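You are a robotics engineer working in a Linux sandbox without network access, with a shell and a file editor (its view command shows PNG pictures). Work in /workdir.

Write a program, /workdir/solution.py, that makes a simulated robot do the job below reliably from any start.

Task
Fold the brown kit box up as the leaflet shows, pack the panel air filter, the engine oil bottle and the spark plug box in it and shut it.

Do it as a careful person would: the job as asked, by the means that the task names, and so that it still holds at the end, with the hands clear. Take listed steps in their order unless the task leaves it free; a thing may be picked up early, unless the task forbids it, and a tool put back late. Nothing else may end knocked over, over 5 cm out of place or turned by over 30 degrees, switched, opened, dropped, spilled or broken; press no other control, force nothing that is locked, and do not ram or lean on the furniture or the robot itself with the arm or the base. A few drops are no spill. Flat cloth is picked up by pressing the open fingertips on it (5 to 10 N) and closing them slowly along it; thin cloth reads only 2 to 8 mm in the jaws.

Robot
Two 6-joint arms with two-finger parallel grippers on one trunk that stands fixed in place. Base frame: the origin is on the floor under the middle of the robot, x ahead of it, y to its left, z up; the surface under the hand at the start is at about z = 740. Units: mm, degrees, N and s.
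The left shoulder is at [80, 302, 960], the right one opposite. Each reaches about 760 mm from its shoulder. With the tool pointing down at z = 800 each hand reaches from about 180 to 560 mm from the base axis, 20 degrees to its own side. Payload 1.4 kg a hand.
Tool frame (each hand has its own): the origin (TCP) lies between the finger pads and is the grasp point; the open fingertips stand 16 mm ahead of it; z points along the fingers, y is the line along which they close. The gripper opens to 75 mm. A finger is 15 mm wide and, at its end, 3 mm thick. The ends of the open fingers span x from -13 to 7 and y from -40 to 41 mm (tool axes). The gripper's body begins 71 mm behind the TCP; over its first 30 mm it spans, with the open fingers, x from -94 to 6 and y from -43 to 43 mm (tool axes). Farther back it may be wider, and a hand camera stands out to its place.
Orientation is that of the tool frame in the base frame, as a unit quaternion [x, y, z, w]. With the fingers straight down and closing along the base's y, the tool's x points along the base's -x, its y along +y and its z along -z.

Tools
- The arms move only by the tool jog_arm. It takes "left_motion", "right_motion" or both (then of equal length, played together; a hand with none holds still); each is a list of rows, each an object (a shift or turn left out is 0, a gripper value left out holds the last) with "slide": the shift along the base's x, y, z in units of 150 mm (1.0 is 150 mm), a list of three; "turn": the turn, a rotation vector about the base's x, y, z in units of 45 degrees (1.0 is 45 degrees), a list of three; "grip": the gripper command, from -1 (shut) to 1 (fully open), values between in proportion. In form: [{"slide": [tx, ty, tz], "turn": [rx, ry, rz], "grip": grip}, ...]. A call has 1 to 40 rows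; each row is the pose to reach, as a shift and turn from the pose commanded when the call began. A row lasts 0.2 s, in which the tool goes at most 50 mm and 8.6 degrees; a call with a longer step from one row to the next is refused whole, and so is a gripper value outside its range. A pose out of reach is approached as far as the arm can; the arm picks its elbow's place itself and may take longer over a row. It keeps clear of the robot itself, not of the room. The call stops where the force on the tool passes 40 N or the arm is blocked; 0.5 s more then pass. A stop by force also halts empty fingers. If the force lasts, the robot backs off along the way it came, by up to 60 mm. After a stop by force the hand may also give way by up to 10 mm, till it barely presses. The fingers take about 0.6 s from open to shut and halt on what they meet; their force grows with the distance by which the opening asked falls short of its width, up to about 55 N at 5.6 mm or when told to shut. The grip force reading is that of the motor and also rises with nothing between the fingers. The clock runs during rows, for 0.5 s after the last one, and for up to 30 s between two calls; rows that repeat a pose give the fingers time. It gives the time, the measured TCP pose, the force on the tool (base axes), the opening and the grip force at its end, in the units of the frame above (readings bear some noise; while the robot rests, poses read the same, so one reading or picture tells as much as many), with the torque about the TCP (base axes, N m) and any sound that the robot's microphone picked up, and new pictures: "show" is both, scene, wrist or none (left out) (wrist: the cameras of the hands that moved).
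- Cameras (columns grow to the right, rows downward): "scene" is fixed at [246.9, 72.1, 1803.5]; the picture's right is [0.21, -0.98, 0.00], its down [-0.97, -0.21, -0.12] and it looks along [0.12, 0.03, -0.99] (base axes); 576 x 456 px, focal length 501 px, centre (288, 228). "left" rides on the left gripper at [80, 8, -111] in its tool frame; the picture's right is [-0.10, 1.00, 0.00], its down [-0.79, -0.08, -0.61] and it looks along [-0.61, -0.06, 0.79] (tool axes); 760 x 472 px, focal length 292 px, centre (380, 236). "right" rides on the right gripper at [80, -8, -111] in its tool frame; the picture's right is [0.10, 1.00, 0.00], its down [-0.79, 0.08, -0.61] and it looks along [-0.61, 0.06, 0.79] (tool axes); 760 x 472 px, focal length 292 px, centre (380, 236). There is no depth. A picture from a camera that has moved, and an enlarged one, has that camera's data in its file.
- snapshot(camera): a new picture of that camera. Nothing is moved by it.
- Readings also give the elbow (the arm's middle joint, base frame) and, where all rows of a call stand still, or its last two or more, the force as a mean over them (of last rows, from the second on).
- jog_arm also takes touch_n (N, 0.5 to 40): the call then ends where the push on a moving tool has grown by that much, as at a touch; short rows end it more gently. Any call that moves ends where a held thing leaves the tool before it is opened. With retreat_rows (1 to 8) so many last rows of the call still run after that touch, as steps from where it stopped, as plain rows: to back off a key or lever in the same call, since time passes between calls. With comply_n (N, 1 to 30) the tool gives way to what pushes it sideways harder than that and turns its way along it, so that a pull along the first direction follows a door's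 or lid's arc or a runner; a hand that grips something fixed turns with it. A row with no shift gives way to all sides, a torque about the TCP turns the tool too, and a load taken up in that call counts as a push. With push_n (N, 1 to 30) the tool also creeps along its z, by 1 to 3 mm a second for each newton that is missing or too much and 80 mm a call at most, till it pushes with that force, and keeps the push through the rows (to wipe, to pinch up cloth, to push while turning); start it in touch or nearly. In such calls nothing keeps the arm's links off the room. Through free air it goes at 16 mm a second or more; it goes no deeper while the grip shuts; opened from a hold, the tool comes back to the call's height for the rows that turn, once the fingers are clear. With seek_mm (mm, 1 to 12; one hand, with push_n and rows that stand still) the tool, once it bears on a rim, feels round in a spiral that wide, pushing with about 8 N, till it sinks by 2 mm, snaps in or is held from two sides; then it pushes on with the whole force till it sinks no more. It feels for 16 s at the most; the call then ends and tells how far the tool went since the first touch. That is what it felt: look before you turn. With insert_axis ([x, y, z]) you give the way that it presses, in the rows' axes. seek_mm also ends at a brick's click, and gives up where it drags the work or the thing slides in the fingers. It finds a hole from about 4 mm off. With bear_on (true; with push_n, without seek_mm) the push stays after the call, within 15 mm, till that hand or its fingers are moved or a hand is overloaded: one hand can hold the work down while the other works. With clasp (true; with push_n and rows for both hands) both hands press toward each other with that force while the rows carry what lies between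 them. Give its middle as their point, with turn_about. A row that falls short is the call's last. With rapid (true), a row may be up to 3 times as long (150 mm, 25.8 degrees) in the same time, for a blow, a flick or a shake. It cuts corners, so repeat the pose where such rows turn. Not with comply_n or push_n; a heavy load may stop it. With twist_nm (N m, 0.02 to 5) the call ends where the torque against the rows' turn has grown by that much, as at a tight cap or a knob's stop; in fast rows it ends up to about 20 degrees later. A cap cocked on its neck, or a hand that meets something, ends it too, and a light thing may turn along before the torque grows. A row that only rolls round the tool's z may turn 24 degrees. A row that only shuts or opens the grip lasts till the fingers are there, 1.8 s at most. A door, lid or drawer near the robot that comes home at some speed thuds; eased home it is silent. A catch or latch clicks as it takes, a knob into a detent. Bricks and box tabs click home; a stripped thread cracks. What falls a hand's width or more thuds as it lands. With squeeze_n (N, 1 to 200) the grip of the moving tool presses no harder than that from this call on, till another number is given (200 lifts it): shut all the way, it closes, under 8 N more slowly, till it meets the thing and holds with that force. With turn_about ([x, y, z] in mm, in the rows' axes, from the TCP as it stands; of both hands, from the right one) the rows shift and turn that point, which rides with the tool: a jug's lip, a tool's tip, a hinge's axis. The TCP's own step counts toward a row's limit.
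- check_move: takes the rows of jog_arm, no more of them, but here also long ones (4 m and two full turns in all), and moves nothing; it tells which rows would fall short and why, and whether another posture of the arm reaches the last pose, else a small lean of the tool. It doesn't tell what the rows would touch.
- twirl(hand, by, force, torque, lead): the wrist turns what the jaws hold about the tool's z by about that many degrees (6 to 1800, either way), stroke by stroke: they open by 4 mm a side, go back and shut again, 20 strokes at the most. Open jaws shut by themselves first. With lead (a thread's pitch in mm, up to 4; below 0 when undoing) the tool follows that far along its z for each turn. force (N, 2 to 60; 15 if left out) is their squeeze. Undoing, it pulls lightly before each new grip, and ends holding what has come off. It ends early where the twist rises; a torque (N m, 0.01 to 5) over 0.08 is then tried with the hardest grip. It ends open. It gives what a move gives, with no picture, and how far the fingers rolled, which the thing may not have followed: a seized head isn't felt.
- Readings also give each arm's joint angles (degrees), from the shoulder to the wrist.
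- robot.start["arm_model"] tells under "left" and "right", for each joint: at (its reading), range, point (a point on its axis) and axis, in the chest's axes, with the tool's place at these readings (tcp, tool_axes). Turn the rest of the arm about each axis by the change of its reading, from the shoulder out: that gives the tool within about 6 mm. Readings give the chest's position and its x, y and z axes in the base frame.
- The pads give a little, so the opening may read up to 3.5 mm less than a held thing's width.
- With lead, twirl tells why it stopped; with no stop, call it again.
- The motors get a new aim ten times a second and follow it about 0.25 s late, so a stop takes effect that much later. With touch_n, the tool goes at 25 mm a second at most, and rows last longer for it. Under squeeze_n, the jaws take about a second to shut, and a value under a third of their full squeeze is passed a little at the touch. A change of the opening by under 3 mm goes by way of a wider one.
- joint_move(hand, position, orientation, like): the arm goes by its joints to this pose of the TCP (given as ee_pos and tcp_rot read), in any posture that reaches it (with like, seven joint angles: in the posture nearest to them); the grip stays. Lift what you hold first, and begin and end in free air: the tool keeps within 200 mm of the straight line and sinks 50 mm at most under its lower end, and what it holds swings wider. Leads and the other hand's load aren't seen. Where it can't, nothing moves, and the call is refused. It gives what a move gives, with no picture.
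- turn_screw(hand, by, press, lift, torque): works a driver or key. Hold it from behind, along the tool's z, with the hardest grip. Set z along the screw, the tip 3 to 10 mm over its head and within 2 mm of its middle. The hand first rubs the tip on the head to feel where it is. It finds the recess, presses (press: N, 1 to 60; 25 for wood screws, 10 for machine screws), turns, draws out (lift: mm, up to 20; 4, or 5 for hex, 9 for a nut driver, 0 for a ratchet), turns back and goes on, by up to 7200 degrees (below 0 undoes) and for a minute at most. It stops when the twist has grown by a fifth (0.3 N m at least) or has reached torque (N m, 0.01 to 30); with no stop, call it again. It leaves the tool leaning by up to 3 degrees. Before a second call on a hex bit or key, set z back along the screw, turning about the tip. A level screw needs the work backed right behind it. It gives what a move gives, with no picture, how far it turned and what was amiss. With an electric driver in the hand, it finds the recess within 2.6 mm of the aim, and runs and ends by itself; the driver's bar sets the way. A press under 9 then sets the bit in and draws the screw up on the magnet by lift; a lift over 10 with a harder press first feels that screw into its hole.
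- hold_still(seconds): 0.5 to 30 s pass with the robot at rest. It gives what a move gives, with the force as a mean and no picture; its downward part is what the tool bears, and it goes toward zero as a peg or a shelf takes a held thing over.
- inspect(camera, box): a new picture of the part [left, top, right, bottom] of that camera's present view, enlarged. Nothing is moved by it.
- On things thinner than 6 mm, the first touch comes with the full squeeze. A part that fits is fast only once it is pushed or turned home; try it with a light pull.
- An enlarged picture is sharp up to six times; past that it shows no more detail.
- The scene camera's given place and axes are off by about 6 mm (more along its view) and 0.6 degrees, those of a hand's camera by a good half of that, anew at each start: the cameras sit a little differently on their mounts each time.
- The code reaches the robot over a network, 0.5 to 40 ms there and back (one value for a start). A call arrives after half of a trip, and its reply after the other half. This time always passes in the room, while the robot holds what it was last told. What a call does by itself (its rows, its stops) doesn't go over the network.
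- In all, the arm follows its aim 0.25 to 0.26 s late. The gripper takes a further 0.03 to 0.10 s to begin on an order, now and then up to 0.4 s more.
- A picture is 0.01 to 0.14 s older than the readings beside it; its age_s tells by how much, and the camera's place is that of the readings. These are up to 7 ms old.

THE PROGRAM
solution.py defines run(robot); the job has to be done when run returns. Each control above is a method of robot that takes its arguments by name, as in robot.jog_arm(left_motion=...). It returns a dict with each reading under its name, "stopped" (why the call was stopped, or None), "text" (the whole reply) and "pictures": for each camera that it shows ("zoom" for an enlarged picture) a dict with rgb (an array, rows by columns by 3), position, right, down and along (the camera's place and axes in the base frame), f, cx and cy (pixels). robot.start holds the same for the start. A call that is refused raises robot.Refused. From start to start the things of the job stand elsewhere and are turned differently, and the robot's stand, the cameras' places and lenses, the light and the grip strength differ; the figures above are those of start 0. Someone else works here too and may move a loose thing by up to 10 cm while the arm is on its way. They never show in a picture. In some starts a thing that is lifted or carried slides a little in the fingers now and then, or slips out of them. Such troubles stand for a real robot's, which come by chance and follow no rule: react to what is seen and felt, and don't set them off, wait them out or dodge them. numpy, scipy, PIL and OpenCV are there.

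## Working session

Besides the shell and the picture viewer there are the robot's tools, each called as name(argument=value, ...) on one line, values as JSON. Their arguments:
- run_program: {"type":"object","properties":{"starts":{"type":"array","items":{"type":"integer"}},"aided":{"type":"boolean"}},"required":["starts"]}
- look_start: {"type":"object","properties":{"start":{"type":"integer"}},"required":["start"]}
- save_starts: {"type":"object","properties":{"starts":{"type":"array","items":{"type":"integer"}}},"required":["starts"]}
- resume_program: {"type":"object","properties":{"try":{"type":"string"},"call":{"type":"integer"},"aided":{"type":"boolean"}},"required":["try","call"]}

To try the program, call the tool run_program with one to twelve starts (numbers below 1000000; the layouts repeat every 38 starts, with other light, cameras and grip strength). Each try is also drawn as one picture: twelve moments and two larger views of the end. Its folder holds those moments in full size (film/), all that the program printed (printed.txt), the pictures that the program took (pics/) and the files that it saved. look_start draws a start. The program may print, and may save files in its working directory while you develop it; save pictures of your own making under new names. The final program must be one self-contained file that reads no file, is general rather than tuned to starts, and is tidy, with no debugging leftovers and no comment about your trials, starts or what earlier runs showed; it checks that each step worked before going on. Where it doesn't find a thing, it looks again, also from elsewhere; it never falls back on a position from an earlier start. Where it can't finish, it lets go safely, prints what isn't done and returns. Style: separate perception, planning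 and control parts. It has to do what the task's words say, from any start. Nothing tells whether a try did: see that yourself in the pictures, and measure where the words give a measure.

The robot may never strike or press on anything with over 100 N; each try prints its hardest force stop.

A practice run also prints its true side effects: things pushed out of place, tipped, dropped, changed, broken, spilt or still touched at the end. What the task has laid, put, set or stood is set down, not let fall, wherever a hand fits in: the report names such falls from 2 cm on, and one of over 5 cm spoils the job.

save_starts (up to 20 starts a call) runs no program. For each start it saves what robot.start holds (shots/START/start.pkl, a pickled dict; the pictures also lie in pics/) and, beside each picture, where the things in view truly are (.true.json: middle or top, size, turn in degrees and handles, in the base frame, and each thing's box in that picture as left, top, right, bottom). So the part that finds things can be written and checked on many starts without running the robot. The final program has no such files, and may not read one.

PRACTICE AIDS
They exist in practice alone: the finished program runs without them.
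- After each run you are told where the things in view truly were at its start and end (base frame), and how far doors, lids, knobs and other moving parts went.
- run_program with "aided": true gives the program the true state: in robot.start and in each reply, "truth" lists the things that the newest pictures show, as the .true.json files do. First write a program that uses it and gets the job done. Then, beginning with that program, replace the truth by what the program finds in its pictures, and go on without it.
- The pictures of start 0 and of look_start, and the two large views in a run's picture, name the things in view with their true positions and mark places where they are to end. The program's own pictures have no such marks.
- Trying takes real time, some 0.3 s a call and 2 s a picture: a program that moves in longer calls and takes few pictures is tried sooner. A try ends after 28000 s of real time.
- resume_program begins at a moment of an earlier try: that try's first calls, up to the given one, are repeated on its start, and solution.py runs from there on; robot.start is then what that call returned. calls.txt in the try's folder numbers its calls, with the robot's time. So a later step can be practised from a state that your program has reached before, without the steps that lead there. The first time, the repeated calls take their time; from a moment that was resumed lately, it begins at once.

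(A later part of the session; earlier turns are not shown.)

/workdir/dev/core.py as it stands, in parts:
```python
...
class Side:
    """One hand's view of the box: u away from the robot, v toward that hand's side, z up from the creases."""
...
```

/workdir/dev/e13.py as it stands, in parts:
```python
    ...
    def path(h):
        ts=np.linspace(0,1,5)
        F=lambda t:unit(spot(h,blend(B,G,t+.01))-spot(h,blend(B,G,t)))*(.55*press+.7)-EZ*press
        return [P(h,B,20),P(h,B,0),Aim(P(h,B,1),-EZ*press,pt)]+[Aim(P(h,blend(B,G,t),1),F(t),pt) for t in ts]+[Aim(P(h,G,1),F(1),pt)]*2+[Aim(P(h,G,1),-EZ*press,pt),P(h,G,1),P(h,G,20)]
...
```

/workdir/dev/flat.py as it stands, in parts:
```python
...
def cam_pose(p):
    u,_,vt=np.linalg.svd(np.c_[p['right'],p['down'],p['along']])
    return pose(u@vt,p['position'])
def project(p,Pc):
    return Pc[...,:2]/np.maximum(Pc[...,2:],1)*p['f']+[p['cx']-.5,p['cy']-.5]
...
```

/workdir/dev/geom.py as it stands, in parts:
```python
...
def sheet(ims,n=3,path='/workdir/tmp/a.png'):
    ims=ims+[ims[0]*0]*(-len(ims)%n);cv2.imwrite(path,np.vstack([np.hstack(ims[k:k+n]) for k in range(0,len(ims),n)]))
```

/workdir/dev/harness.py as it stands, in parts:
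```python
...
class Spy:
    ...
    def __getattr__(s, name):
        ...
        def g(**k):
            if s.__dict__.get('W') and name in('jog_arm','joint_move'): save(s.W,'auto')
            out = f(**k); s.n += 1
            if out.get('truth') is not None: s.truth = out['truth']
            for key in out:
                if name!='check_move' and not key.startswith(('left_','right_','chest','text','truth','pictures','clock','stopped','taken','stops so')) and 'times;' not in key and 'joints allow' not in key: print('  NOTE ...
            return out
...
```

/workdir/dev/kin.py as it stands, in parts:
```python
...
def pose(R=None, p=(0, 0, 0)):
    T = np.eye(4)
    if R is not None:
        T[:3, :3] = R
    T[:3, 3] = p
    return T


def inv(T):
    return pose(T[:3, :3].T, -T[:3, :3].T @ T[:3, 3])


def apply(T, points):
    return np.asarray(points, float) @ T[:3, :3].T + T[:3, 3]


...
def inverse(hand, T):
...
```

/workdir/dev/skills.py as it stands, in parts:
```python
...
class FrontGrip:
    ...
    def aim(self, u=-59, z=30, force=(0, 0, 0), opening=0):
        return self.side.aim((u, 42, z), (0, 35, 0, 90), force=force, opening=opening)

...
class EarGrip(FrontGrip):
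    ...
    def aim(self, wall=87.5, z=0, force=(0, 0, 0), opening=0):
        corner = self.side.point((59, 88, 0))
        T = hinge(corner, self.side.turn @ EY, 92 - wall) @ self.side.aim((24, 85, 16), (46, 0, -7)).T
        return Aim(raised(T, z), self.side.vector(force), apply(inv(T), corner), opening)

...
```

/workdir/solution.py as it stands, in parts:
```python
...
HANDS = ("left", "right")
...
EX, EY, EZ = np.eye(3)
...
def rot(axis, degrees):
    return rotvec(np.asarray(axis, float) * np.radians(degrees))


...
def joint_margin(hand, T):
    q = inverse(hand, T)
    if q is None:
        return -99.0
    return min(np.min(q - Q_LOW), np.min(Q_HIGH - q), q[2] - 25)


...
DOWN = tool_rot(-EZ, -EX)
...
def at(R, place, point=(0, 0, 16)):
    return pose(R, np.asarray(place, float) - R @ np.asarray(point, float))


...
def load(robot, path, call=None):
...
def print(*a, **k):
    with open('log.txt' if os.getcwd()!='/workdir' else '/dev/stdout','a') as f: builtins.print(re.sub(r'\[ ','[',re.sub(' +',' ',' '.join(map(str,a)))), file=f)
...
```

View /workdir/runs/074_start26/film.png

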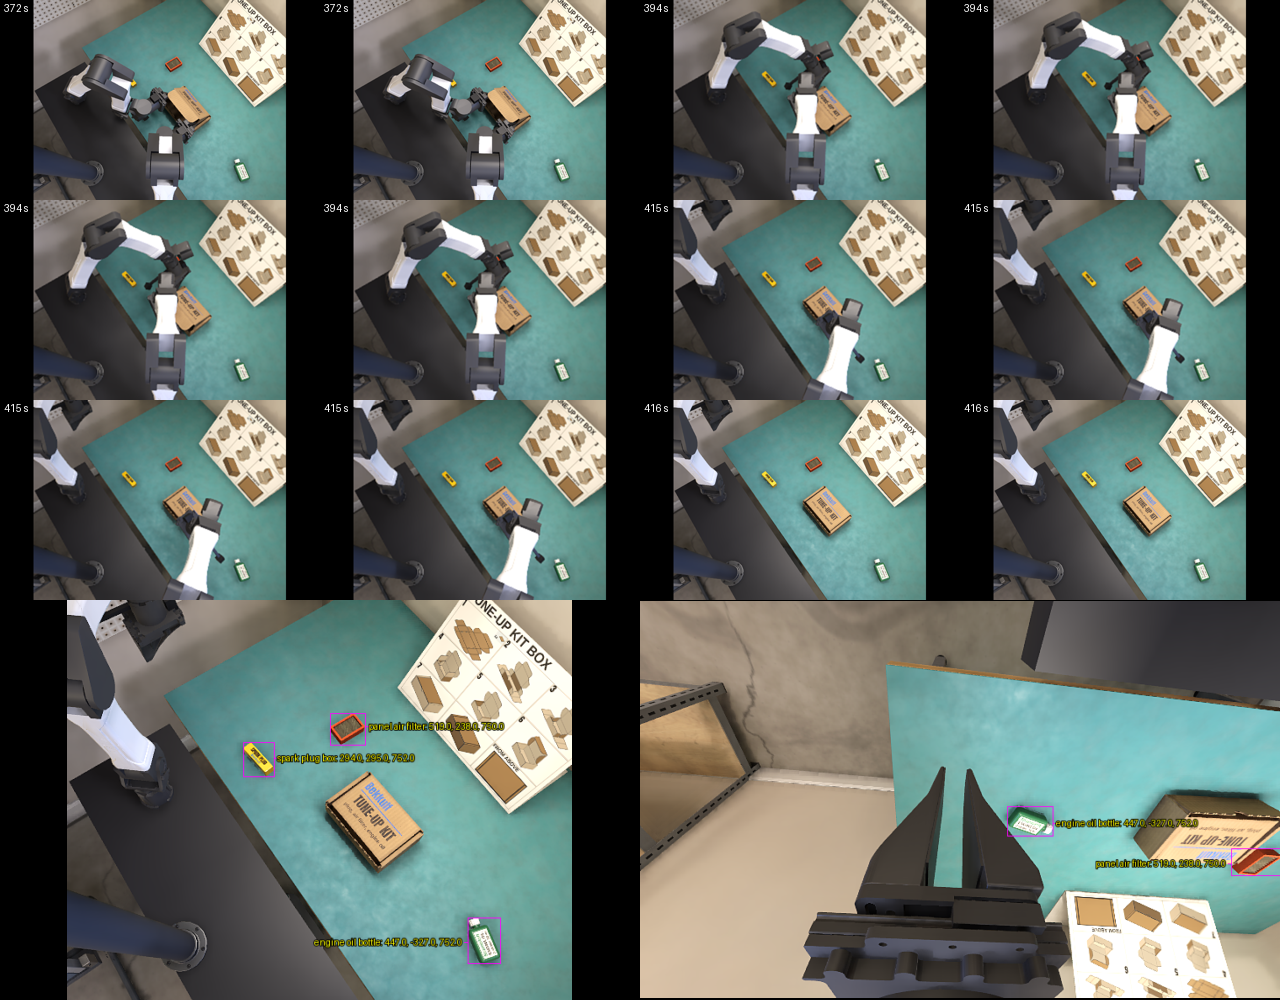

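```bash
cd /workdir; cp -r dev dev_old1; ls shots/0 shots/0/pics; python3 - <<'E'
import json,glob
for t in json.load(open(glob.glob('/workdir/shots/0/pics/*scene.true.json')[0])):
    if 'kit box ' not in t['name'] or 'inside' in t['name']: print(t)
E
cat > tmp/i1.py <<'E'
import sys;sys.path.insert(0,'/workdir')
from solution import *
import json,glob
def items(s):
    T={}
    for f in glob.glob(f'/workdir/shots/{s}/pics/*.true.json'):
        for t in json.load(open(f)): T[t['name']]=t
    return T
if __name__=='__main__':
  for p in (0,15,25,35,45,55):
    builtins.print(p,[ (min(r),max(r)) for m in (3,8) for r in [[r for r in range(150,900,5) if joint_margin('left',at(rot(EY,-p)@DOWN,[60+r,300,748]))>m]]])
  for s in range(38):
    T=items(s);b=T['brown kit box'];o=f"{s} box {b['centre'][0]:.0f},{b['centre'][1]:.0f},{b['yaw']:.0f} "
    for n in ('panel air filter','spark plug box','engine oil bottle'):
        if n not in T: o+='| none ';continue
        t=T[n];c=np.array(t['centre']);res={}
        for p in (25,35,45):
            res[p]=max(joint_margin(h,at(rot(EZ,t['yaw']+k)@rot(EY,-p)@DOWN,[c[0],c[1],748])) for h in HANDS for k in (0,180))
        h=1 if c[1]>0 else -1;d=c[:2]-[60,300*h]
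        o+=f"| {c[0]:.0f},{c[1]:.0f} r{np.hypot(*d):.0f} a{(t['yaw']-np.degrees(np.arctan2(d[1],d[0]))+90)%180-90:.0f} {[p for p in res if res[p]>5][:1]} "
    builtins.print(o)
E
python3 tmp/i1.py
```

```text
shots/0:
pics
start.pkl

shots/0/pics:
000_left.json
000_left.png
000_left.true.json
000_right.json
000_right.png
000_right.true.json
000_scene.json
000_scene.png
000_scene.true.json
0 [(150, 485), (150, 480)]
15 [(150, 550), (155, 550)]
25 [(180, 595), (205, 595)]
35 [(230, 640), (250, 635)]
45 [(270, 680), (295, 675)]
55 [(300, 715), (325, 710)]Traceback (most recent call last):
  File "<stdin>", line 3, in <module>
TypeError: string indices must be integers, not 'str'
Traceback (most recent call last):
  File "/workdir/tmp/i1.py", line 13, in <module>
    T=items(s);b=T['brown kit box'];o=f"{s} box {b['centre'][0]:.0f},{b['centre'][1]:.0f},{b['yaw']:.0f} "
  File "/workdir/tmp/i1.py", line 7, in items
    for t in json.load(open(f)): T[t['name']]=t
                                   ~^^^^^^^^
TypeError: string indices must be integers, not 'str'
```

```bash
cd /workdir; python3 - <<'E'
import json,glob
d=json.load(open(glob.glob('/workdir/shots/0/pics/*scene.true.json')[0]));print(list(d))
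for t in d['things']:
    if 'kit box ' not in t['name'] or 'inside' in t['name']: print(t)
E
sed -i "s/json.load(open(f)):/json.load(open(f))['things']:/" tmp/i1.py; python3 tmp/i1.py | tail -38
```

```text
['time_s', 'things']
{'name': 'brown kit box', 'centre': [296.0, 149.0, 741.0], 'size': [186.0, 118.0, 3.0], 'yaw': -89.0, 'tilt': 0, 'foot_top_z': [740.0, 743.0], 'box': [206, 221, 303, 294]}
{'name': 'panel air filter', 'centre': [563.0, 373.0, 750.0], 'size': [72.0, 48.0, 20.0], 'yaw': 110.0, 'tilt': 0, 'foot_top_z': [740.0, 760.0], 'box': [161, 100, 198, 128]}
{'name': 'brown kit box inside', 'top': [300.0, 149.0, 743.0], 'size': [142.0, 91.0], 'yaw': -89.0}
{'name': 'engine oil bottle', 'centre': [460.0, -225.0, 752.0], 'size': [88.0, 44.0, 24.0], 'yaw': -126.0, 'tilt': 0, 'foot_top_z': [740.0, 764.0], 'box': [424, 195, 463, 235]}
{'name': 'spark plug box', 'centre': [435.0, 350.0, 752.0], 'size': [85.0, 24.0, 24.0], 'yaw': 119.0, 'tilt': 0, 'foot_top_z': [740.0, 764.0], 'box': [164, 161, 198, 177]}
0 box 296,149,-89 | 563,373 r508 a-78 [25] | 435,350 r378 a-69 [25] | 460,-225 r407 a43 [25] 
1 box 417,-51,91 | 596,143 r559 a-8 [25] | 413,407 r369 a-44 [25] | 429,-459 r402 a-1 [25] 
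2 box 366,91,28 | 530,383 r477 a-66 [25] | 439,325 r380 a-58 [25] | 328,-378 r279 a-7 [25] 
3 box 272,66,-81 | 427,298 r367 a-12 [25] | 324,475 r317 a29 [25] | 490,-231 r436 a-18 [25] 
4 box 531,-28,101 | 554,335 r495 a-84 [25] | 684,139 r644 a-79 [] | 545,-376 r491 a-43 [25] 
5 box 447,116,-91 | 707,382 r652 a-85 [] | 587,332 r528 a18 [25] | 606,-219 r552 a-46 [25] 
6 box 499,-140,5 | 565,255 r507 a44 [25] | 465,367 r411 a-22 [25] | 361,-422 r325 a65 [25] 
7 box 501,-46,132 | 500,211 r449 a70 [25] | 371,252 r315 a-83 [25] | 520,-410 r473 a-38 [25] 
8 box 441,-35,-117 | 589,245 r532 a1 [25] | 448,241 r392 a56 [25] | 386,-354 r330 a84 [25] 
9 box 463,31,-121 | 358,297 r298 a-83 [25] | 698,150 r655 a-78 [] | 567,-331 r508 a38 [25] 
10 box 417,90,-85 | 695,277 r635 a-65 [] | 433,381 r382 a-7 [25] | 597,-287 r537 a-5 [25] 
11 box 412,-45,-153 | 569,317 r509 a42 [25] | 305,175 r275 a51 [25] | 465,-371 r411 a57 [25] 
12 box 327,-94,-92 | 264,256 r209 a-17 [25] | 424,191 r380 a-42 [25] | 401,-337 r343 a42 [25] 
13 box 381,-143,-4 | 515,244 r458 a-83 [25] | 311,236 r259 a84 [25] | 468,-388 r417 a-40 [25] 
14 box 386,91,119 | 497,335 r438 a-8 [25] | 272,364 r221 a78 [25] | 344,-247 r289 a-7 [25] 
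15 box 469,-19,-164 | 485,219 r433 a39 [25] | 561,361 r505 a-90 [25] | 410,-314 r350 a-89 [25] 
16 box 349,-46,-108 | 292,293 r232 a83 [25] | 573,160 r532 a86 [] | 431,-340 r373 a-41 [25] 
17 box 374,-10,-64 | 529,340 r471 a-89 [25] | 422,408 r378 a-3 [25] | 402,-300 r342 a-54 [25] 
18 box 253,-5,-81 | 394,252 r337 a-90 [25] | 292,254 r237 a-51 [25] | 339,-368 r287 a85 [25] 
19 box 384,-169,83 | 436,116 r419 a60 [25] | 335,245 r280 a59 [25] | 469,-471 r443 a85 [25] 
20 box 395,50,-103 | 624,298 r564 a89 [] | 498,354 r441 a68 [25] | 614,-149 r574 a-26 [25] 
21 box 500,77,169 | 545,303 r485 a-29 [25] | 386,291 r326 a87 [25] | 602,-311 r542 a60 [25] 
22 box 483,-96,43 | 329,290 r269 a-85 [25] | 575,349 r517 a72 [25] | 542,-378 r488 a-49 [25] 
23 box 405,12,-105 | 370,349 r314 a-6 [25] | 395,505 r393 a63 [25] | 518,-207 r467 a8 [25] 
24 box 434,23,121 | 576,286 r516 a-56 [25] | 524,413 r478 a-8 [25] | 384,-390 r336 a-25 [25] 
25 box 418,-51,-137 | 671,37 r665 a-63 [] | 518,201 r469 a65 [25] | 327,-282 r268 a34 [25] 
26 box 351,-29,-103 | 518,199 r469 a22 [25] | 294,295 r234 a-83 [25] | 455,-308 r395 a68 [25] 
27 box 361,-11,42 | 426,366 r372 a65 [25] | 270,320 r211 a23 [25] | 282,-325 r223 a40 [25] 
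28 box 467,11,131 | 673,252 r615 a37 [35] | 403,401 r358 a54 [25] | 499,-359 r443 a-24 [25] 
29 box 475,-73,50 | 337,267 r279 a70 [25] | 505,257 r447 a-32 [25] | 259,-371 r211 a-49 [25] 
30 box 407,-93,-50 | 305,193 r267 a-81 [25] | 447,293 r387 a47 [25] | 309,-330 r251 a90 [25] 
31 box 382,48,-114 | 502,385 r450 a-35 [25] | 293,289 r233 a-33 [25] | 481,-242 r425 a64 [25] 
32 box 388,-102,112 | 473,212 r422 a46 [25] | 316,186 r280 a-67 [25] | 374,-400 r330 a66 [25] 
33 box 459,-99,49 | 490,309 r430 a63 [25] | 631,279 r571 a-52 [35] | 573,-353 r516 a-87 [25] 
34 box 484,0,66 | 627,360 r570 a4 [25] | 487,278 r428 a-57 [25] | 409,-356 r353 a20 [25] 
35 box 424,38,178 | 572,238 r516 a47 [25] | 263,272 r205 a-89 [25] | 464,-325 r405 a-9 [25] 
36 box 393,-56,-39 | 364,364 r311 a24 [25] | 277,227 r229 a33 [25] | 433,-337 r375 a42 [25] 
37 box 426,-120,-72 | 604,187 r556 a78 [] | 412,183 r371 a76 [25] | 424,-390 r375 a47 [25] 
```

```bash
cd /workdir; cat > tmp/i2.py <<'E'
from i1 import *
ims=[]
for s in range(38):
    p=pickle.load(open(f'/workdir/shots/{s}/start.pkl','rb'))['pictures']['scene'];C=cam_pose(p)
    c=7.;Y,X=np.meshgrid(np.arange(800,-800,-c),np.arange(1000,50,-c))
    uv=project(p,apply(inv(C),np.dstack([X,Y,X*0+740]))).astype('f4')
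    im=cv2.remap(cv2.GaussianBlur(p['rgb'],(0,0),1),uv[...,0],uv[...,1],1)[...,::-1].copy()
    f=lambda x,y:(int((800-y)/c),int((1000-x)/c))
    cv2.rectangle(im,f(300,420),f(520,-420),(0,0,255),1)
    for y in (300,-300): cv2.circle(im,f(60,y),int(590/c),(255,0,255),1)
    ims.append(cv2.putText(im,str(s),(3,14),0,.5,(0,255,255)))
sheet(ims,6)
E
cd tmp; python3 i2.py
```

```text
(no output)
```

View /workdir/tmp/a.png

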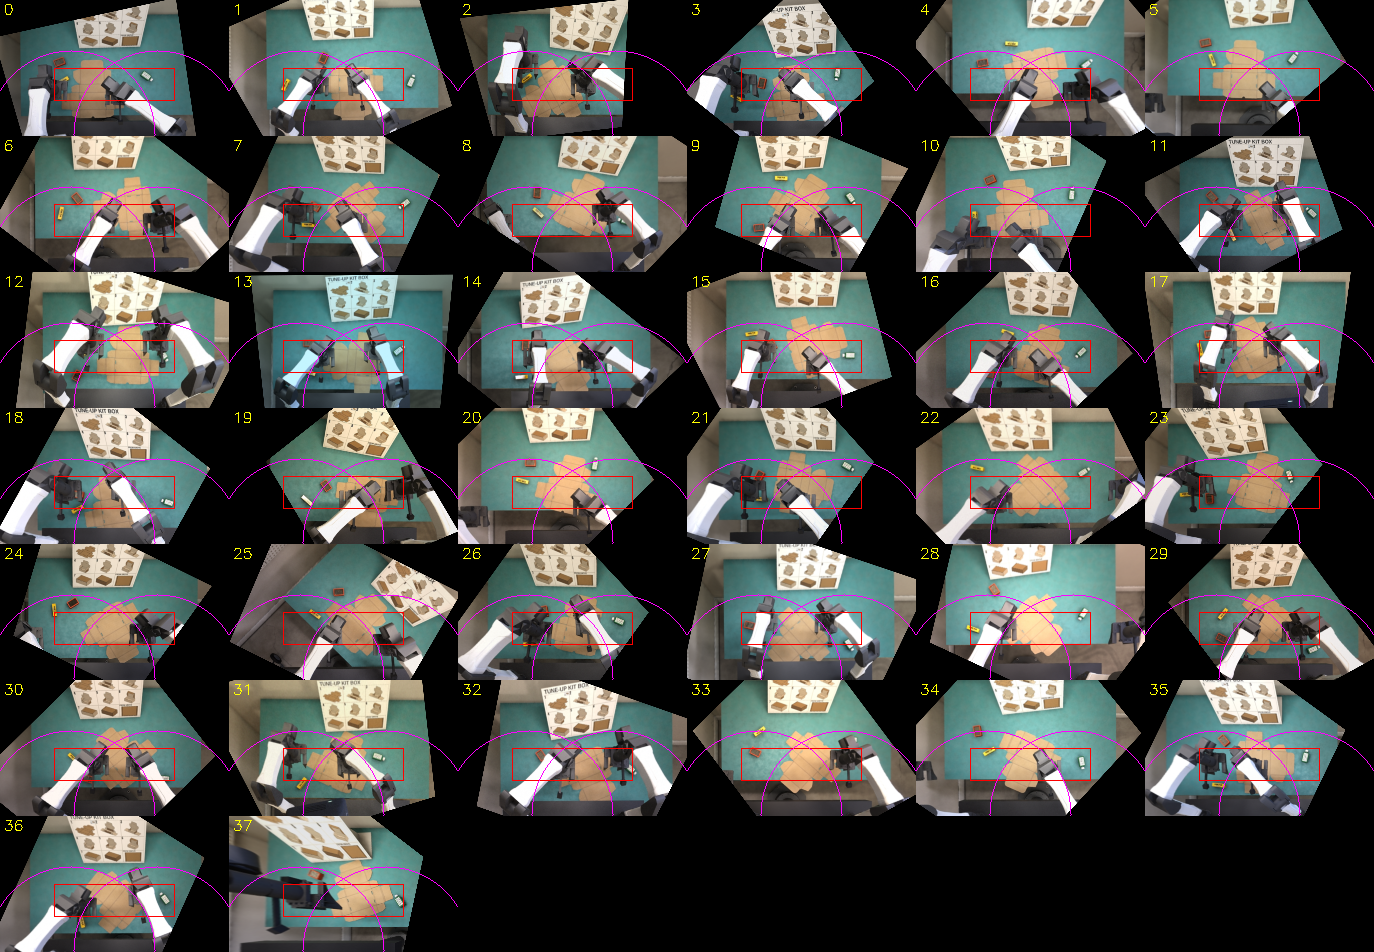

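```bash
cd /workdir; cat > tmp/i3.py <<'E'
from i1 import *
np.set_printoptions(precision=2)
D={};crops=[]
for s in range(40):
    S=pickle.load(open(f'/workdir/shots/{s}/start.pkl','rb'));T=items(s)
    p=S['pictures']['scene'];C=cam_pose(p)
    im=cv2.GaussianBlur(p['rgb'].astype('f4'),(0,0),.8)+4;L=np.log(im);ch=np.dstack([L[...,0]-L[...,1],L[...,2]-L[...,1],L[...,1]])
    def mode(v):
        H,xe,ye=np.histogram2d(v[:,0],v[:,1],bins=[np.arange(-2,1.5,.02),np.arange(-2,1,.02)]);H=cv2.GaussianBlur(H,(0,0),2.5);i,j=np.unravel_index(H.argmax(),H.shape)
        k=np.hypot(v[:,0]-xe[i],v[:,1]-ye[j])<.12;return np.median(v[k],0)
    def samp(P):
        uv=project(p,apply(inv(C),P)).round().astype(int);k=((uv>=0)&(uv<[576,456])).all(1);return ch[uv[k,1],uv[k,0]]
    g=np.random.rand(20000,3)-.5
    v=samp(g*[400,900,0]+[500,0,740]);tb=mode(v[v[:,0]<-.2]);k=np.hypot((v[:,0]-tb[0])/3,v[:,1]-tb[1])<.1
    b=T['brown kit box'];v2=samp(apply(pose(rot(EZ,b['yaw']),b['centre']),g*[300,350,0]+[0,70,0]));cd_=mode(v2[(v2[:,0]>tb[0]+.5)&(v2[:,1]<tb[1]-.15)])
    builtins.print(s,tb,np.percentile(v[k,0],[3,90])-tb[0],cd_,cd_-tb)
    for n in ('panel air filter','spark plug box','engine oil bottle'):
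        for cam in HANDS:
            q=S['pictures'][cam]
            if n not in T: continue
            P=apply(inv(cam_pose(q)),T[n]['centre']);u,w=project(q,P).astype(int)
            if 60<u<700 and 60<w<300 and P[2]>100 and s%3==1: crops.append(q['rgb'][w-60:w+60,u-60:u+60,::-1])
sheet(crops[:33],11)
E
cd tmp; python3 i3.py
```

```text
0 [-0.45  0.01  4.86] [-0.05  0.04] [ 0.19 -0.25  4.89] [ 0.64 -0.26  0.04]
1 [-0.43 -0.02  5.1 ] [-0.05  0.03] [ 0.18 -0.27  4.98] [ 0.61 -0.24 -0.12]
2 [-0.42 -0.07  4.96] [-0.05  0.09] [ 0.21 -0.32  4.89] [ 0.63 -0.25 -0.07]
3 [-0.46 -0.01  4.9 ] [-0.07  0.05] [ 0.19 -0.27  4.85] [ 0.65 -0.26 -0.05]
4 [-0.39  0.    5.11] [-0.06  0.05] [ 0.17 -0.25  5.26] [ 0.56 -0.26  0.15]
5 [-0.44 -0.01  5.05] [-0.04  0.03] [ 0.15 -0.27  5.2 ] [ 0.59 -0.26  0.15]
6 [-0.36 -0.06  5.02] [-0.06  0.04] [ 0.21 -0.32  5.21] [ 0.57 -0.26  0.19]
7 [-0.41 -0.05  4.97] [-0.07  0.05] [ 0.2  -0.31  5.13] [ 0.61 -0.26  0.16]
8 [-0.37 -0.03  4.97] [-0.06  0.04] [ 0.19 -0.29  5.17] [ 0.56 -0.26  0.21]
9 [-0.4  -0.05  5.  ] [-0.04  0.04] [ 0.2  -0.32  5.18] [ 0.6  -0.27  0.18]
10 [-0.4  -0.02  5.1 ] [-0.07  0.03] [ 0.19 -0.28  5.18] [ 0.59 -0.26  0.07]
11 [-0.47  0.01  4.77] [-0.06  0.05] [ 0.19 -0.25  4.92] [ 0.66 -0.26  0.15]
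12 [-0.43 -0.07  4.92] [-0.05  0.12] [ 0.18 -0.33  5.18] [ 0.61 -0.26  0.26]
13 [-0.6   0.03  4.95] [-0.06  0.05] [ 0.01 -0.22  5.01] [ 0.61 -0.25  0.06]
14 [-0.42 -0.02  5.02] [-0.06  0.06] [ 0.18 -0.27  5.04] [ 0.6  -0.24  0.02]
15 [-0.35 -0.05  5.07] [-0.05  0.03] [ 0.21 -0.31  5.23] [ 0.56 -0.26  0.16]
16 [-0.4  -0.05  4.86] [-0.05  0.04] [ 0.22 -0.31  5.04] [ 0.62 -0.26  0.17]
17 [-0.43 -0.06  4.98] [-0.05  0.07] [ 0.19 -0.3   5.04] [ 0.62 -0.24  0.05]
18 [-0.42 -0.02  5.01] [-0.07  0.04] [ 0.21 -0.26  4.97] [ 0.63 -0.24 -0.04]
19 [-0.35 -0.13  4.99] [-0.06  0.04] [ 0.25 -0.38  4.87] [ 0.6  -0.25 -0.12]
20 [-0.33 -0.07  5.09] [-0.05  0.03] [ 0.24 -0.33  5.26] [ 0.57 -0.26  0.17]
21 [-0.47 -0.02  4.9 ] [-0.07  0.05] [ 0.18 -0.28  5.07] [ 0.65 -0.26  0.16]
22 [-0.37 -0.08  5.02] [-0.05  0.04] [ 0.21 -0.33  5.17] [ 0.58 -0.24  0.15]
23 [-0.42 -0.08  4.88] [-0.07  0.05] [ 0.22 -0.34  5.03] [ 0.64 -0.26  0.15]
24 [-0.41 -0.05  4.93] [-0.07  0.05] [ 0.2 -0.3  5.1] [ 0.61 -0.24  0.17]
25 [-0.38 -0.02  4.89] [-0.06  0.05] [ 0.22 -0.3   5.1 ] [ 0.6  -0.29  0.2 ]
26 [-0.42 -0.08  4.87] [-0.06  0.04] [ 0.22 -0.32  4.94] [ 0.64 -0.25  0.07]
27 [-0.45  0.    5.11] [-0.04  0.06] [ 0.18 -0.24  5.07] [ 0.63 -0.24 -0.03]
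28 [-0.36 -0.03  5.27] [-0.04  0.03] [ 0.19 -0.27  5.36] [ 0.55 -0.24  0.09]
29 [-0.36 -0.08  4.85] [-0.05  0.05] [ 0.25 -0.34  5.04] [ 0.61 -0.26  0.19]
30 [-0.4  -0.05  4.9 ] [-0.05  0.03] [ 0.22 -0.31  5.1 ] [ 0.62 -0.27  0.19]
31 [-0.4  -0.12  5.  ] [-0.06  0.05] [ 0.2  -0.36  5.11] [ 0.6  -0.24  0.11]
32 [-0.42 -0.02  4.89] [-0.06  0.05] [ 0.22 -0.27  4.97] [ 0.65 -0.25  0.08]
33 [-0.31 -0.07  5.16] [-0.07  0.04] [ 0.23 -0.33  5.21] [ 0.55 -0.26  0.05]
34 [-0.41 -0.02  5.16] [-0.06  0.03] [ 0.17 -0.28  5.28] [ 0.57 -0.25  0.12]
35 [-0.42  0.01  5.04] [-0.07  0.05] [ 0.17 -0.24  5.2 ] [ 0.59 -0.25  0.17]
36 [-0.41 -0.04  4.92] [-0.06  0.05] [ 0.21 -0.3   5.11] [ 0.62 -0.26  0.19]
37 [-0.44 -0.04  5.05] [-0.06  0.06] [ 0.17 -0.28  5.25] [ 0.61 -0.24  0.2 ]
38 [-0.41 -0.12  5.12] [-0.05  0.04] [ 0.19 -0.34  5.23] [ 0.6  -0.23  0.11]
39 [-0.39 -0.07  5.19] [-0.05  0.04] [ 0.19 -0.31  5.24] [ 0.57 -0.24  0.05]
```

View /workdir/tmp/a.png

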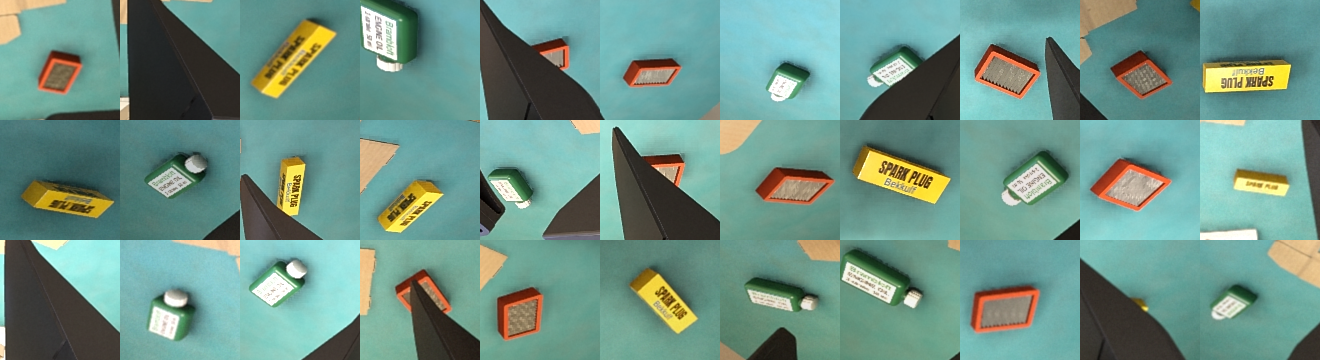

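```bash
cd /workdir; cat > tmp/i4.py <<'E'
from i1 import *
np.set_printoptions(precision=2)
pr=builtins.print
P=[];col={}
for s in range(40):
    S=pickle.load(open(f'/workdir/shots/{s}/start.pkl','rb'));T=items(s);P.append(f"{s}:{np.round(np.array(S['pictures']['scene']['position'])/10).astype(int)}".replace('  ',' '))
    for cam,q in S['pictures'].items():
        L=np.log(cv2.GaussianBlur(q['rgb'].astype('f4'),(0,0),.7)+4);ch=L[...,::2]-L[...,1:2];k=(ch[...,0]<-.15)&(abs(ch[...,1])<.3)&(L[...,1]>4.2)
        if k.mean()<.05: continue
        tb=np.median(ch[k],0);col.setdefault('table'+cam,[]).append(np.r_[tb,np.median(L[k][:,1])])
        for n,pts in (('panel air filter',[(0,21,10),(0,-21,10),(33,0,10),(-33,0,10),(20,21,10)]),('spark plug box',[(38,0,12),(-38,0,12),(38,6,12)]),('engine oil bottle',[(0,19,11),(0,-19,11),(-20,19,11),(-20,-19,11),(20,0,11)])):
            if n not in T: continue
            Pc=apply(inv(cam_pose(q)),T[n]['centre']);u,w=project(q,Pc).astype(int);r=int(q['f']*70/max(Pc[2],1))
            if not(r<u<700 and r<w<400 and Pc[2]>100): continue
            c=(ch-tb)[w-r:w+r,u-r:u+r].reshape(-1,2)
            k={'p':c[:,0]>1.0,'s':(c[:,1]<-.8)&(c[:,0]<.9),'e':(c[:,0]<0)&(c[:,1]<-.2)}[n[0]]
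            if k.sum()>40: col.setdefault(n+(cam=='scene')*' scene',[]).append(np.median(c[k],0))
pr(*P)
for n,v in col.items(): pr(n,len(v),*np.percentile(v,[0,10,50,90,100],axis=0))
l=Side(pose(rot(EZ,-90),[0,0,0]),'left')
for p in ((200,480,1000),(260,470,1000),(220,420,1000),(240,450,1050)):
  for st in ((15,35),(20,30),(20,20)):
    T=l.aim(p,st,(0,0,0)).T;C=T@pose(np.c_[[-.1,1,0],[-.79,-.08,-.61],[-.61,-.06,.79]],[80,8,-111])
    pr(p,st,round(joint_margin('left',T)),inverse('left',T).round(),project(dict(f=292,cx=380,cy=236),apply(inv(C),[[425,0,790],[490,0,960],[400,-280,740],[425,218,740],[570,380,750]])).round().ravel())
E
cd tmp; python3 i4.py
```

```text
0:[ 25  7 180] 1:[ 15 -12 219] 2:[ 5 10 178] 3:[ 17 -14 174] 4:[ 33 24 174] 5:[ 34  3 183] 6:[ 22 20 179] 7:[ 27 -26 180] 8:[ 5 27 210] 9:[ 30 11 179] 10:[ 38 -19 177] 11:[ 19 -10 184] 12:[ 5  5 174] 13:[ 9 -6 212] 14:[ 5 39 205] 15:[ 20 -3 210] 16:[ 25 -5 183] 17:[ 2  9 209] 18:[ 17 -22 177] 19:[ 26 21 180] 20:[ 27  7 176] 21:[ 20 -23 174] 22:[ 23 -17 187] 23:[ 17 -22 178] 24:[ 16 29 180] 25:[ 38  8 179] 26:[ 13 -20 177] 27:[ 5 17 212] 28:[ 19  9 181] 29:[ 27 20 176] 30:[ 26 -6 176] 31:[ -6 -11 208] 32:[ 15  5 174] 33:[ 32 23 181] 34:[ 34 -13 183] 35:[ 10 -41 208] 36:[ 26 -14 178] 37:[ 28 -78 137] 38:[ 17 20 181] 39:[ 28 16 184]
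tablescene 40 [-0.59 -0.13  4.72] [-0.47 -0.09  4.79] [-0.42 -0.05  4.89] [-0.37 -0.    5.03] [-0.34  0.03  5.15]
panel air filter scene 35 [ 1.03 -0.56] [ 1.07 -0.37] [ 1.14 -0.31] [ 1.22 -0.24] [ 1.41 -0.2 ]
spark plug box scene 32 [ 0.44 -1.38] [ 0.5  -1.26] [ 0.63 -1.06] [ 0.68 -0.94] [ 0.72 -0.86]
engine oil bottle scene 29 [-0.32 -0.36] [-0.28 -0.34] [-0.19 -0.3 ] [-0.14 -0.27] [-0.11 -0.23]
tableright 40 [-0.49 -0.12  4.85] [-0.46 -0.06  4.93] [-0.42 -0.02  5.1 ] [-0.39  0.01  5.28] [-0.37  0.06  5.47]
panel air filter 57 [ 1.08 -0.68] [ 1.19 -0.62] [ 1.32 -0.54] [ 1.41 -0.46] [ 1.46 -0.42]
spark plug box 57 [ 0.46 -1.64] [ 0.52 -1.55] [ 0.61 -1.28] [ 0.67 -0.98] [ 0.72 -0.9 ]
engine oil bottle 51 [-0.44 -0.45] [-0.38 -0.42] [-0.3  -0.37] [-0.2  -0.32] [-0.08 -0.26]
tableleft 40 [-0.49 -0.11  4.75] [-0.46 -0.05  4.97] [-0.42 -0.02  5.1 ] [-0.37  0.03  5.25] [-0.33  0.04  5.29]
(200, 480, 1000) (15, 35) -12 [-63.  16.  90. 100.  61. -65.] [252. 138. 202. 214. 188.  89. 351. 154. 425. 239.]
(200, 480, 1000) (20, 30) -7 [-65.  10.  94.  95.  59. -65.] [224. 126. 180. 210. 145.  74. 330. 137. 411. 219.]
(200, 480, 1000) (20, 20) 1 [-62.   2. 100.  87.  63. -61.] [180. 150. 143. 244.  82. 106. 296. 149. 388. 219.]
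(260, 470, 1000) (15, 35) -9 [-53.  19.  84.  97.  57. -55.] [242. 112. 186. 193. 174.  63. 349. 126. 430. 222.]
(260, 470, 1000) (20, 30) -2 [-54.  13.  90.  90.  56. -53.] [210.  98. 160. 190. 126.  46. 327. 108. 416. 201.]
(260, 470, 1000) (20, 20) 7 [-51.   5.  96.  81.  62. -48.] [161. 123. 119. 227.  56.  78. 289. 120. 391. 202.]
(220, 420, 1000) (15, 35) -6 [-54.   5. 101.  94.  58. -55.] [268. 137. 215. 218. 197.  85. 377. 154. 454. 245.]
(220, 420, 1000) (20, 30) 0 [-55.  -1. 105.  88.  57. -53.] [241. 124. 195. 214. 155.  70. 357. 136. 440. 223.]
(220, 420, 1000) (20, 20) 6 [-51.  -9. 109.  82.  62. -48.] [199. 146. 161. 246.  94. 100. 324. 144. 417. 220.]
(240, 450, 1050) (15, 35) -19 [-54.  14.  80. 107.  58. -55.] [272. 111. 221. 188. 202.  65. 377. 124. 451. 215.]
(240, 450, 1050) (20, 30) -13 [-55.   8.  85. 101.  57. -54.] [242.  95. 197. 181. 158.  46. 355. 104. 436. 193.]
(240, 450, 1050) (20, 20) -5 [-52.   1.  89.  93.  62. -49.] [196. 116. 159. 212.  93.  74. 317. 113. 409. 191.]
```

```bash
cd /workdir; for r in 040 042 048 049 052; do echo == $r; cut -c1-170 runs/${r}_start26/log.txt | tail -12; sed -n '/^def main/,$p' runs/${r}_start26/solution.py; done; python3 -c "
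import cv2,glob
print({cv2.imread(f).shape for f in glob.glob('runs/0[34567]*/pics/*zoom*.png')[:60]})"
```

```text
== 040
68 20 l e[-2 -1 0] F[-1 -15 2] o41.4 r e[-2 -2 -1] F[0 -8 -17] o0.0 box [415, 0, 741] -179 t0 F=18
69 30 l e[0 -49 7] F[-2 0 2] o39.9 r e[-2 -3 -1] F[0 -8 -16] o0.0 box [415, 1, 741] -179 t0 F=5
73 touch -1.6 l e[-3 6 1] F[3 -5 -3] o40.1 r e[0 -2 -1] F[0 2 -18] o0.0 box [415, 1, 741] -179 t0 F=5
74 0 l e[-1 -17 2] F[-3 -10 0] o41.2 r e[-5 -10 -1] F[0 -6 -12] o0.0 box [413, -12, 742] -179 t0 F=6
75 4 l e[-3 -24 4] F[1 -12 1] o40.9 r e[-5 -10 -1] F[-1 -7 -12] o0.0 box [413, -20, 741] -180 t0 F=12
76 9 l e[-3 -26 4] F[0 -11 1] o40.9 r e[-6 -11 -1] F[1 -7 -11] o0.0 box [413, -20, 741] -180 t0 F=17
77 14 l e[-4 -31 5] F[2 -10 2] o40.7 r e[-7 -14 -1] F[0 -4 -10] o0.0 box [412, -24, 741] -180 t0 F=22
78 20 l e[-4 -36 4] F[0 -8 2] o40.7 r e[-6 -14 -1] F[-1 -4 -11] o0.0 box [412, -29, 741] -180 t0 F=28
79 30 l e[-3 -36 3] F[0 -8 1] o40.7 r e[-6 -14 -1] F[-1 -5 -11] o0.0 box [412, -29, 741] -180 t0 F=37
80 45 l e[-4 -37 0] F[1 -6 0] o40.5 r e[-7 -13 -2] F[2 -5 -10] o0.0 box [412, -29, 741] -180 t0 F=50
last call 80
real 71
def main(robot):
    W=load(robot,'033_start26',call=42);A=W.arms;robot=W.robot
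    robot.snapshot(camera='scene');sync(W)
    slide_blank(W,pose(rot(EZ,180),[410,0,741.4]))
    for h in HANDS: W.park(h)
    robot.snapshot(camera='scene');sync(W)
    hold=Hold(W,'right',30,20,(15,20));A.swing('right',hold.above(80).T);hold.take()
    hand='left';side=Side(W.box,hand)
    for k,(pitch,lean,thrust) in enumerate(((0,6,14),(0,6,18))):
        tip=lambda angle,gap=0,height=0,force=(0,0,0):side.aim(arc(30,59,58.4+gap,angle,CARD/2)+height*EZ,(pitch,lean),(0,20,16),force,40)
        if k==0: A.swing(hand,tip(0,5,70).T)
        A.move({hand:[tip(0,5,40),tip(0,5,10)],'right':[hold.against()]*2},settle=1)
        z=feel_table(A,{hand:tip(0,4).T})[hand]
        A.move({hand:[tip(0,4,z-.8),tip(0,-8,z-.8)]},speed=40);W.note(f'touch {z:.1f}')
        for a in (0,4,9,14,20,30,45):
            force=arc_force(a,4.7*min(1,a/12)-3*(a==0),thrust)
            A.move({hand:tip(a,0,z,force),'right':hold.against(force)},speed=50);W.note(a)
            if a>3 and A.last['left_opening']<40.1: break
        else: break
== 042
71 sync box [415, 0, 741] -179 t0 F=13
82 pried l e[0 1 -3] F[1 -6 -16] o0.0 r e[0 4 0] F[-1 -9 -1] o40.3 box [415, 0, 741] -179 t0 F=13 B=9 lid=21 tuck=7
83 set l e[-1 2 -3] F[0 -1 -16] o0.0 r e[0 1 -2] F[-4 0 2] o39.7 box [415, 0, 741] -179 t0 F=13 lid=5 tuck=1
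85 pried l e[0 1 -3] F[1 -4 -17] o0.0 r e[0 -2 1] F[0 -5 -3] o39.9 box [415, 0, 741] -179 t0 F=13 lid=54 tuck=6
86 set l e[-1 2 -4] F[1 0 -15] o0.0 r e[-1 1 -1] F[1 1 -1] o39.7 box [415, 0, 741] -179 t0 F=13 lid=18 tuck=1
run:797 main:837 raise_wall:638 move:368 RuntimeError('stopped in row 12 (right hand): the force on the tool passed its limit at 47 N (the readings are from after the sto
last call 88
real 60
def main(robot):
    W=load(robot,'041_start26',call=70);A=W.arms;robot=W.robot
    robot.snapshot(camera='scene');sync(W)
    A.swing('right',pose(DOWN,[400,-280,850]))
    hold=Hold(W,'left',-20,15,(20,55),(6,2,16));A.move({'left':hold.above(50)});hold.take();robot.snapshot(camera='right')
    pry(W,'right',hold,-20,59,224.8,1.3,((26,7.5),(42,7)),.08)
    raise_wall(W,'right',hold,284,35)
    shot(W,'a')
== 048
94 in l e[1 -1 -2] F[-1 -3 -16] o0.0 r e[0 4 -4] F[0 -5 0] o0.0 box [415, 0, 741] -179 t0 F=12 B=9 lid=51
95 80 l e[0 0 -2] F[1 -3 -16] o0.0 r e[0 -2 1] F[-1 -4 5] o0.0 box [415, 1, 741] -179 t0 F=12 B=81 lid=27
96 back l e[2 1 -2] F[-1 0 -18] o0.0 r e[-1 1 -2] F[2 0 -1] o0.0 box [415, 1, 741] -179 t0 F=12 B=36 lid=27
100 145 l e[1 1 -2] F[1 1 -17] o0.0 r e[-1 1 1] F[1 -7 -10] o0.0 box [415, 1, 741] -179 t0 F=12 B=139 lid=12 RBe=-8
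101 left l e[1 1 -2] F[-3 0 2] o0.0 r e[-1 -4 2] F[2 -3 -6] o0.0 box [416, 8, 741] -178 t0 F=12 B=137 lid=13 RBe=-5
102 lid back l e[1 1 -2] F[0 -2 2] o0.0 r e[0 -5 2] F[2 -3 -7] o0.0 box [416, 9, 741] -178 t0 F=12 B=136 lid=-27 tuck=-1 LBe=-4 RBe=-4
107 back l e[3 1 -2] F[0 0 -17] o0.0 r e[0 0 0] F[0 -1 -1] o0.0 box [416, 9, 741] -178 t0 F=12 B=76 lid=-1 tuck=-1 RBe=-1
112 held l e[1 0 1] F[-1 -1 1] o0.0 r e[-1 0 -1] F[0 1 -18] o0.0 box [416, 9, 741] -178 t0 F=12 B=76 lid=-1 LBe=-1 RBe=-1
115 in l e[-1 3 -4] F[3 -5 -2] o0.0 r e[-3 0 -1] F[0 -6 -17] o0.0 box [416, 9, 741] -178 t0 F=17 B=76 lid=-1 LBe=-1 RBe=-1
run:861 main:900 fold_front_wall:689 turn:647 move:368 RuntimeError('stopped in row 15 (right hand): the force on the tool passed its limit at 40 N (the readings are from
last call 116
real 103
def main(robot):
    W=load(robot,'042_start26',call=86);A=W.arms;robot=W.robot
    hold=Hold(W,'left',-20,15,(20,55),(6,2,16));robot.snapshot(camera='scene');hold.leave(15)
    Hold(W,'left',-10,5,(0,50),(0,2,16)).take()
    fold_back_wall(W,'right')
    fold_front_wall(W,'left')
    W.park('left')
    carry_by_front_wall(W,'right',pose(rot(EZ,-90),[415,0,741.4]))
    W.park('right')
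    shot(W,'a',('scene',))
== 049
110 sync box [416, 9, 741] -178 t0 F=12 B=76 lid=-1 tuck=-1
113 held l e[1 1 1] F[0 -1 1] o0.0 r e[-1 -1 0] F[-1 1 -19] o0.0 box [416, 9, 741] -178 t0 F=12 B=76 lid=-1 LBe=-1 RBe=-1
116 in l e[-1 1 -2] F[1 -1 -2] o0.0 r e[-1 -2 -1] F[-1 -4 -19] o0.0 box [416, 9, 741] -178 t0 F=13 B=76 lid=-1 RBe=-1
117 145 l e[-2 1 0] F[2 -9 -9] o0.0 r e[-1 -3 0] F[-1 1 -18] o0.0 box [416, 9, 741] -178 t0 F=140 B=76 lid=-1 LFe=-10 RFe=-10 RBe=-1
119 back l e[-1 1 0] F[0 0 1] o0.0 r e[-2 0 -1] F[1 -1 -18] o0.0 box [416, 9, 741] -178 t0 F=84 B=76 lid=-1 LFe=-1 RFe=-1 RBe=-1
125 gripped r e[0 1 -2] F[0 0 -1] o2.3 box [417, 8, 741] -178 t0 F=85 B=76 lid=-1 LFe=-1 RFe=-1 RBe=-1
126 carried r e[0 0 0] F[3 -2 -1] o2.3 box [416, 3, 744] -90 t1 F=84 B=75 lid=-1 LFe=-1 RFe=-1 RBe=-1
shot a box [416, 3, 741] -90 t0 
last call 130
real 75
def main(robot):
    W=load(robot,'048_start26',call=109);A=W.arms;robot=W.robot
    robot.snapshot(camera='scene');sync(W)
    fold_front_wall(W,'left')
    W.park('left')
    carry_by_front_wall(W,'right',pose(rot(EZ,-90),[415,0,741.4]))
    W.park('right')
    shot(W,'a',('scene',))
== 052
177 90 l e[-1 -3 2] F[0 0 2] o0.0 r e[-1 1 -1] F[1 1 -17] o0.0 box [414, 3, 741] -90 t0 F=75 B=68 LFe=102 RFe=102 LBe=100 RBe=101 Lo=1
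178 135 l e[-4 -3 -1] F[1 -1 1] o21.0 r e[-1 2 -1] F[1 -1 -16] o0.0 box [414, 3, 741] -90 t0 F=75 B=68 LFe=102 RFe=102 LBe=100 RBe=101 Lo=1
179 180 l e[-6 6 -6] F[3 -1 -1] o58.8 r e[-1 1 -1] F[0 0 -16] o0.0 box [414, 3, 741] -90 t0 F=75 B=68 LFe=102 RFe=102 LBe=100 RBe=101 Lo=1
180 210 l e[-3 6 -3] F[3 -3 -1] o48.7 r e[-1 0 -1] F[0 1 -17] o0.0 box [414, 3, 741] -90 t0 F=75 B=68 LFe=102 RFe=102 LBe=100 RBe=101 Lo=1
181 240 l e[0 1 0] F[0 0 -1] o30.7 r e[-1 1 -1] F[1 0 -17] o0.0 box [414, 3, 741] -90 t0 F=75 B=68 LFe=102 RFe=102 LBe=100 RBe=101 Lo=1
182 260 l e[0 1 -1] F[0 2 -2] o17.6 r e[-1 1 -1] F[0 0 -17] o0.0 box [414, 3, 741] -90 t0 F=75 B=68 LFe=100 RFe=102 LBe=100 RBe=101 Lo=1
183 270 l e[0 0 -1] F[-1 1 -1] o9.4 r e[-1 2 -1] F[0 -1 -17] o0.0 box [414, 3, 741] -90 t0 F=75 B=68 LFe=93 RFe=102 LBe=100 RBe=101 Lo=1
184 shut l e[0 0 -2] F[0 1 0] o2.1 r e[-1 1 -1] F[0 0 -17] o0.0 box [414, 3, 741] -90 t0 F=75 B=68 LFe=90 RFe=102 LBe=100 RBe=101 Lo=1
185 open l e[0 0 -2] F[-1 1 2] o40.1 r e[-1 1 -1] F[0 0 -17] o0.0 box [414, 3, 741] -90 t0 F=75 B=68 LFe=90 RFe=102 LBe=100 RBe=101 Lo=1
shot a box [414, 3, 741] -90 t0 
last call 190
real 240
def main(robot):
    W=load(robot,'049_start26',call=129);A=W.arms;robot=W.robot
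    robot.snapshot(camera='scene');sync(W)
    for h in HANDS:
        hold=Hold(W,other(h),-10,125,(20,30),(6,2,16),14)
        A.swing(hold.hand,hold.above(90).T);hold.take()
        fold_ears(W,h)
        hold.leave(90)
    W.park('right');robot.snapshot(camera='left');sync(W)
    fold_side(W,'left')
    for h in HANDS: W.park(h)
    shot(W,'a',('zoom',))
{(456, 576, 3), (472, 760, 3)}
```

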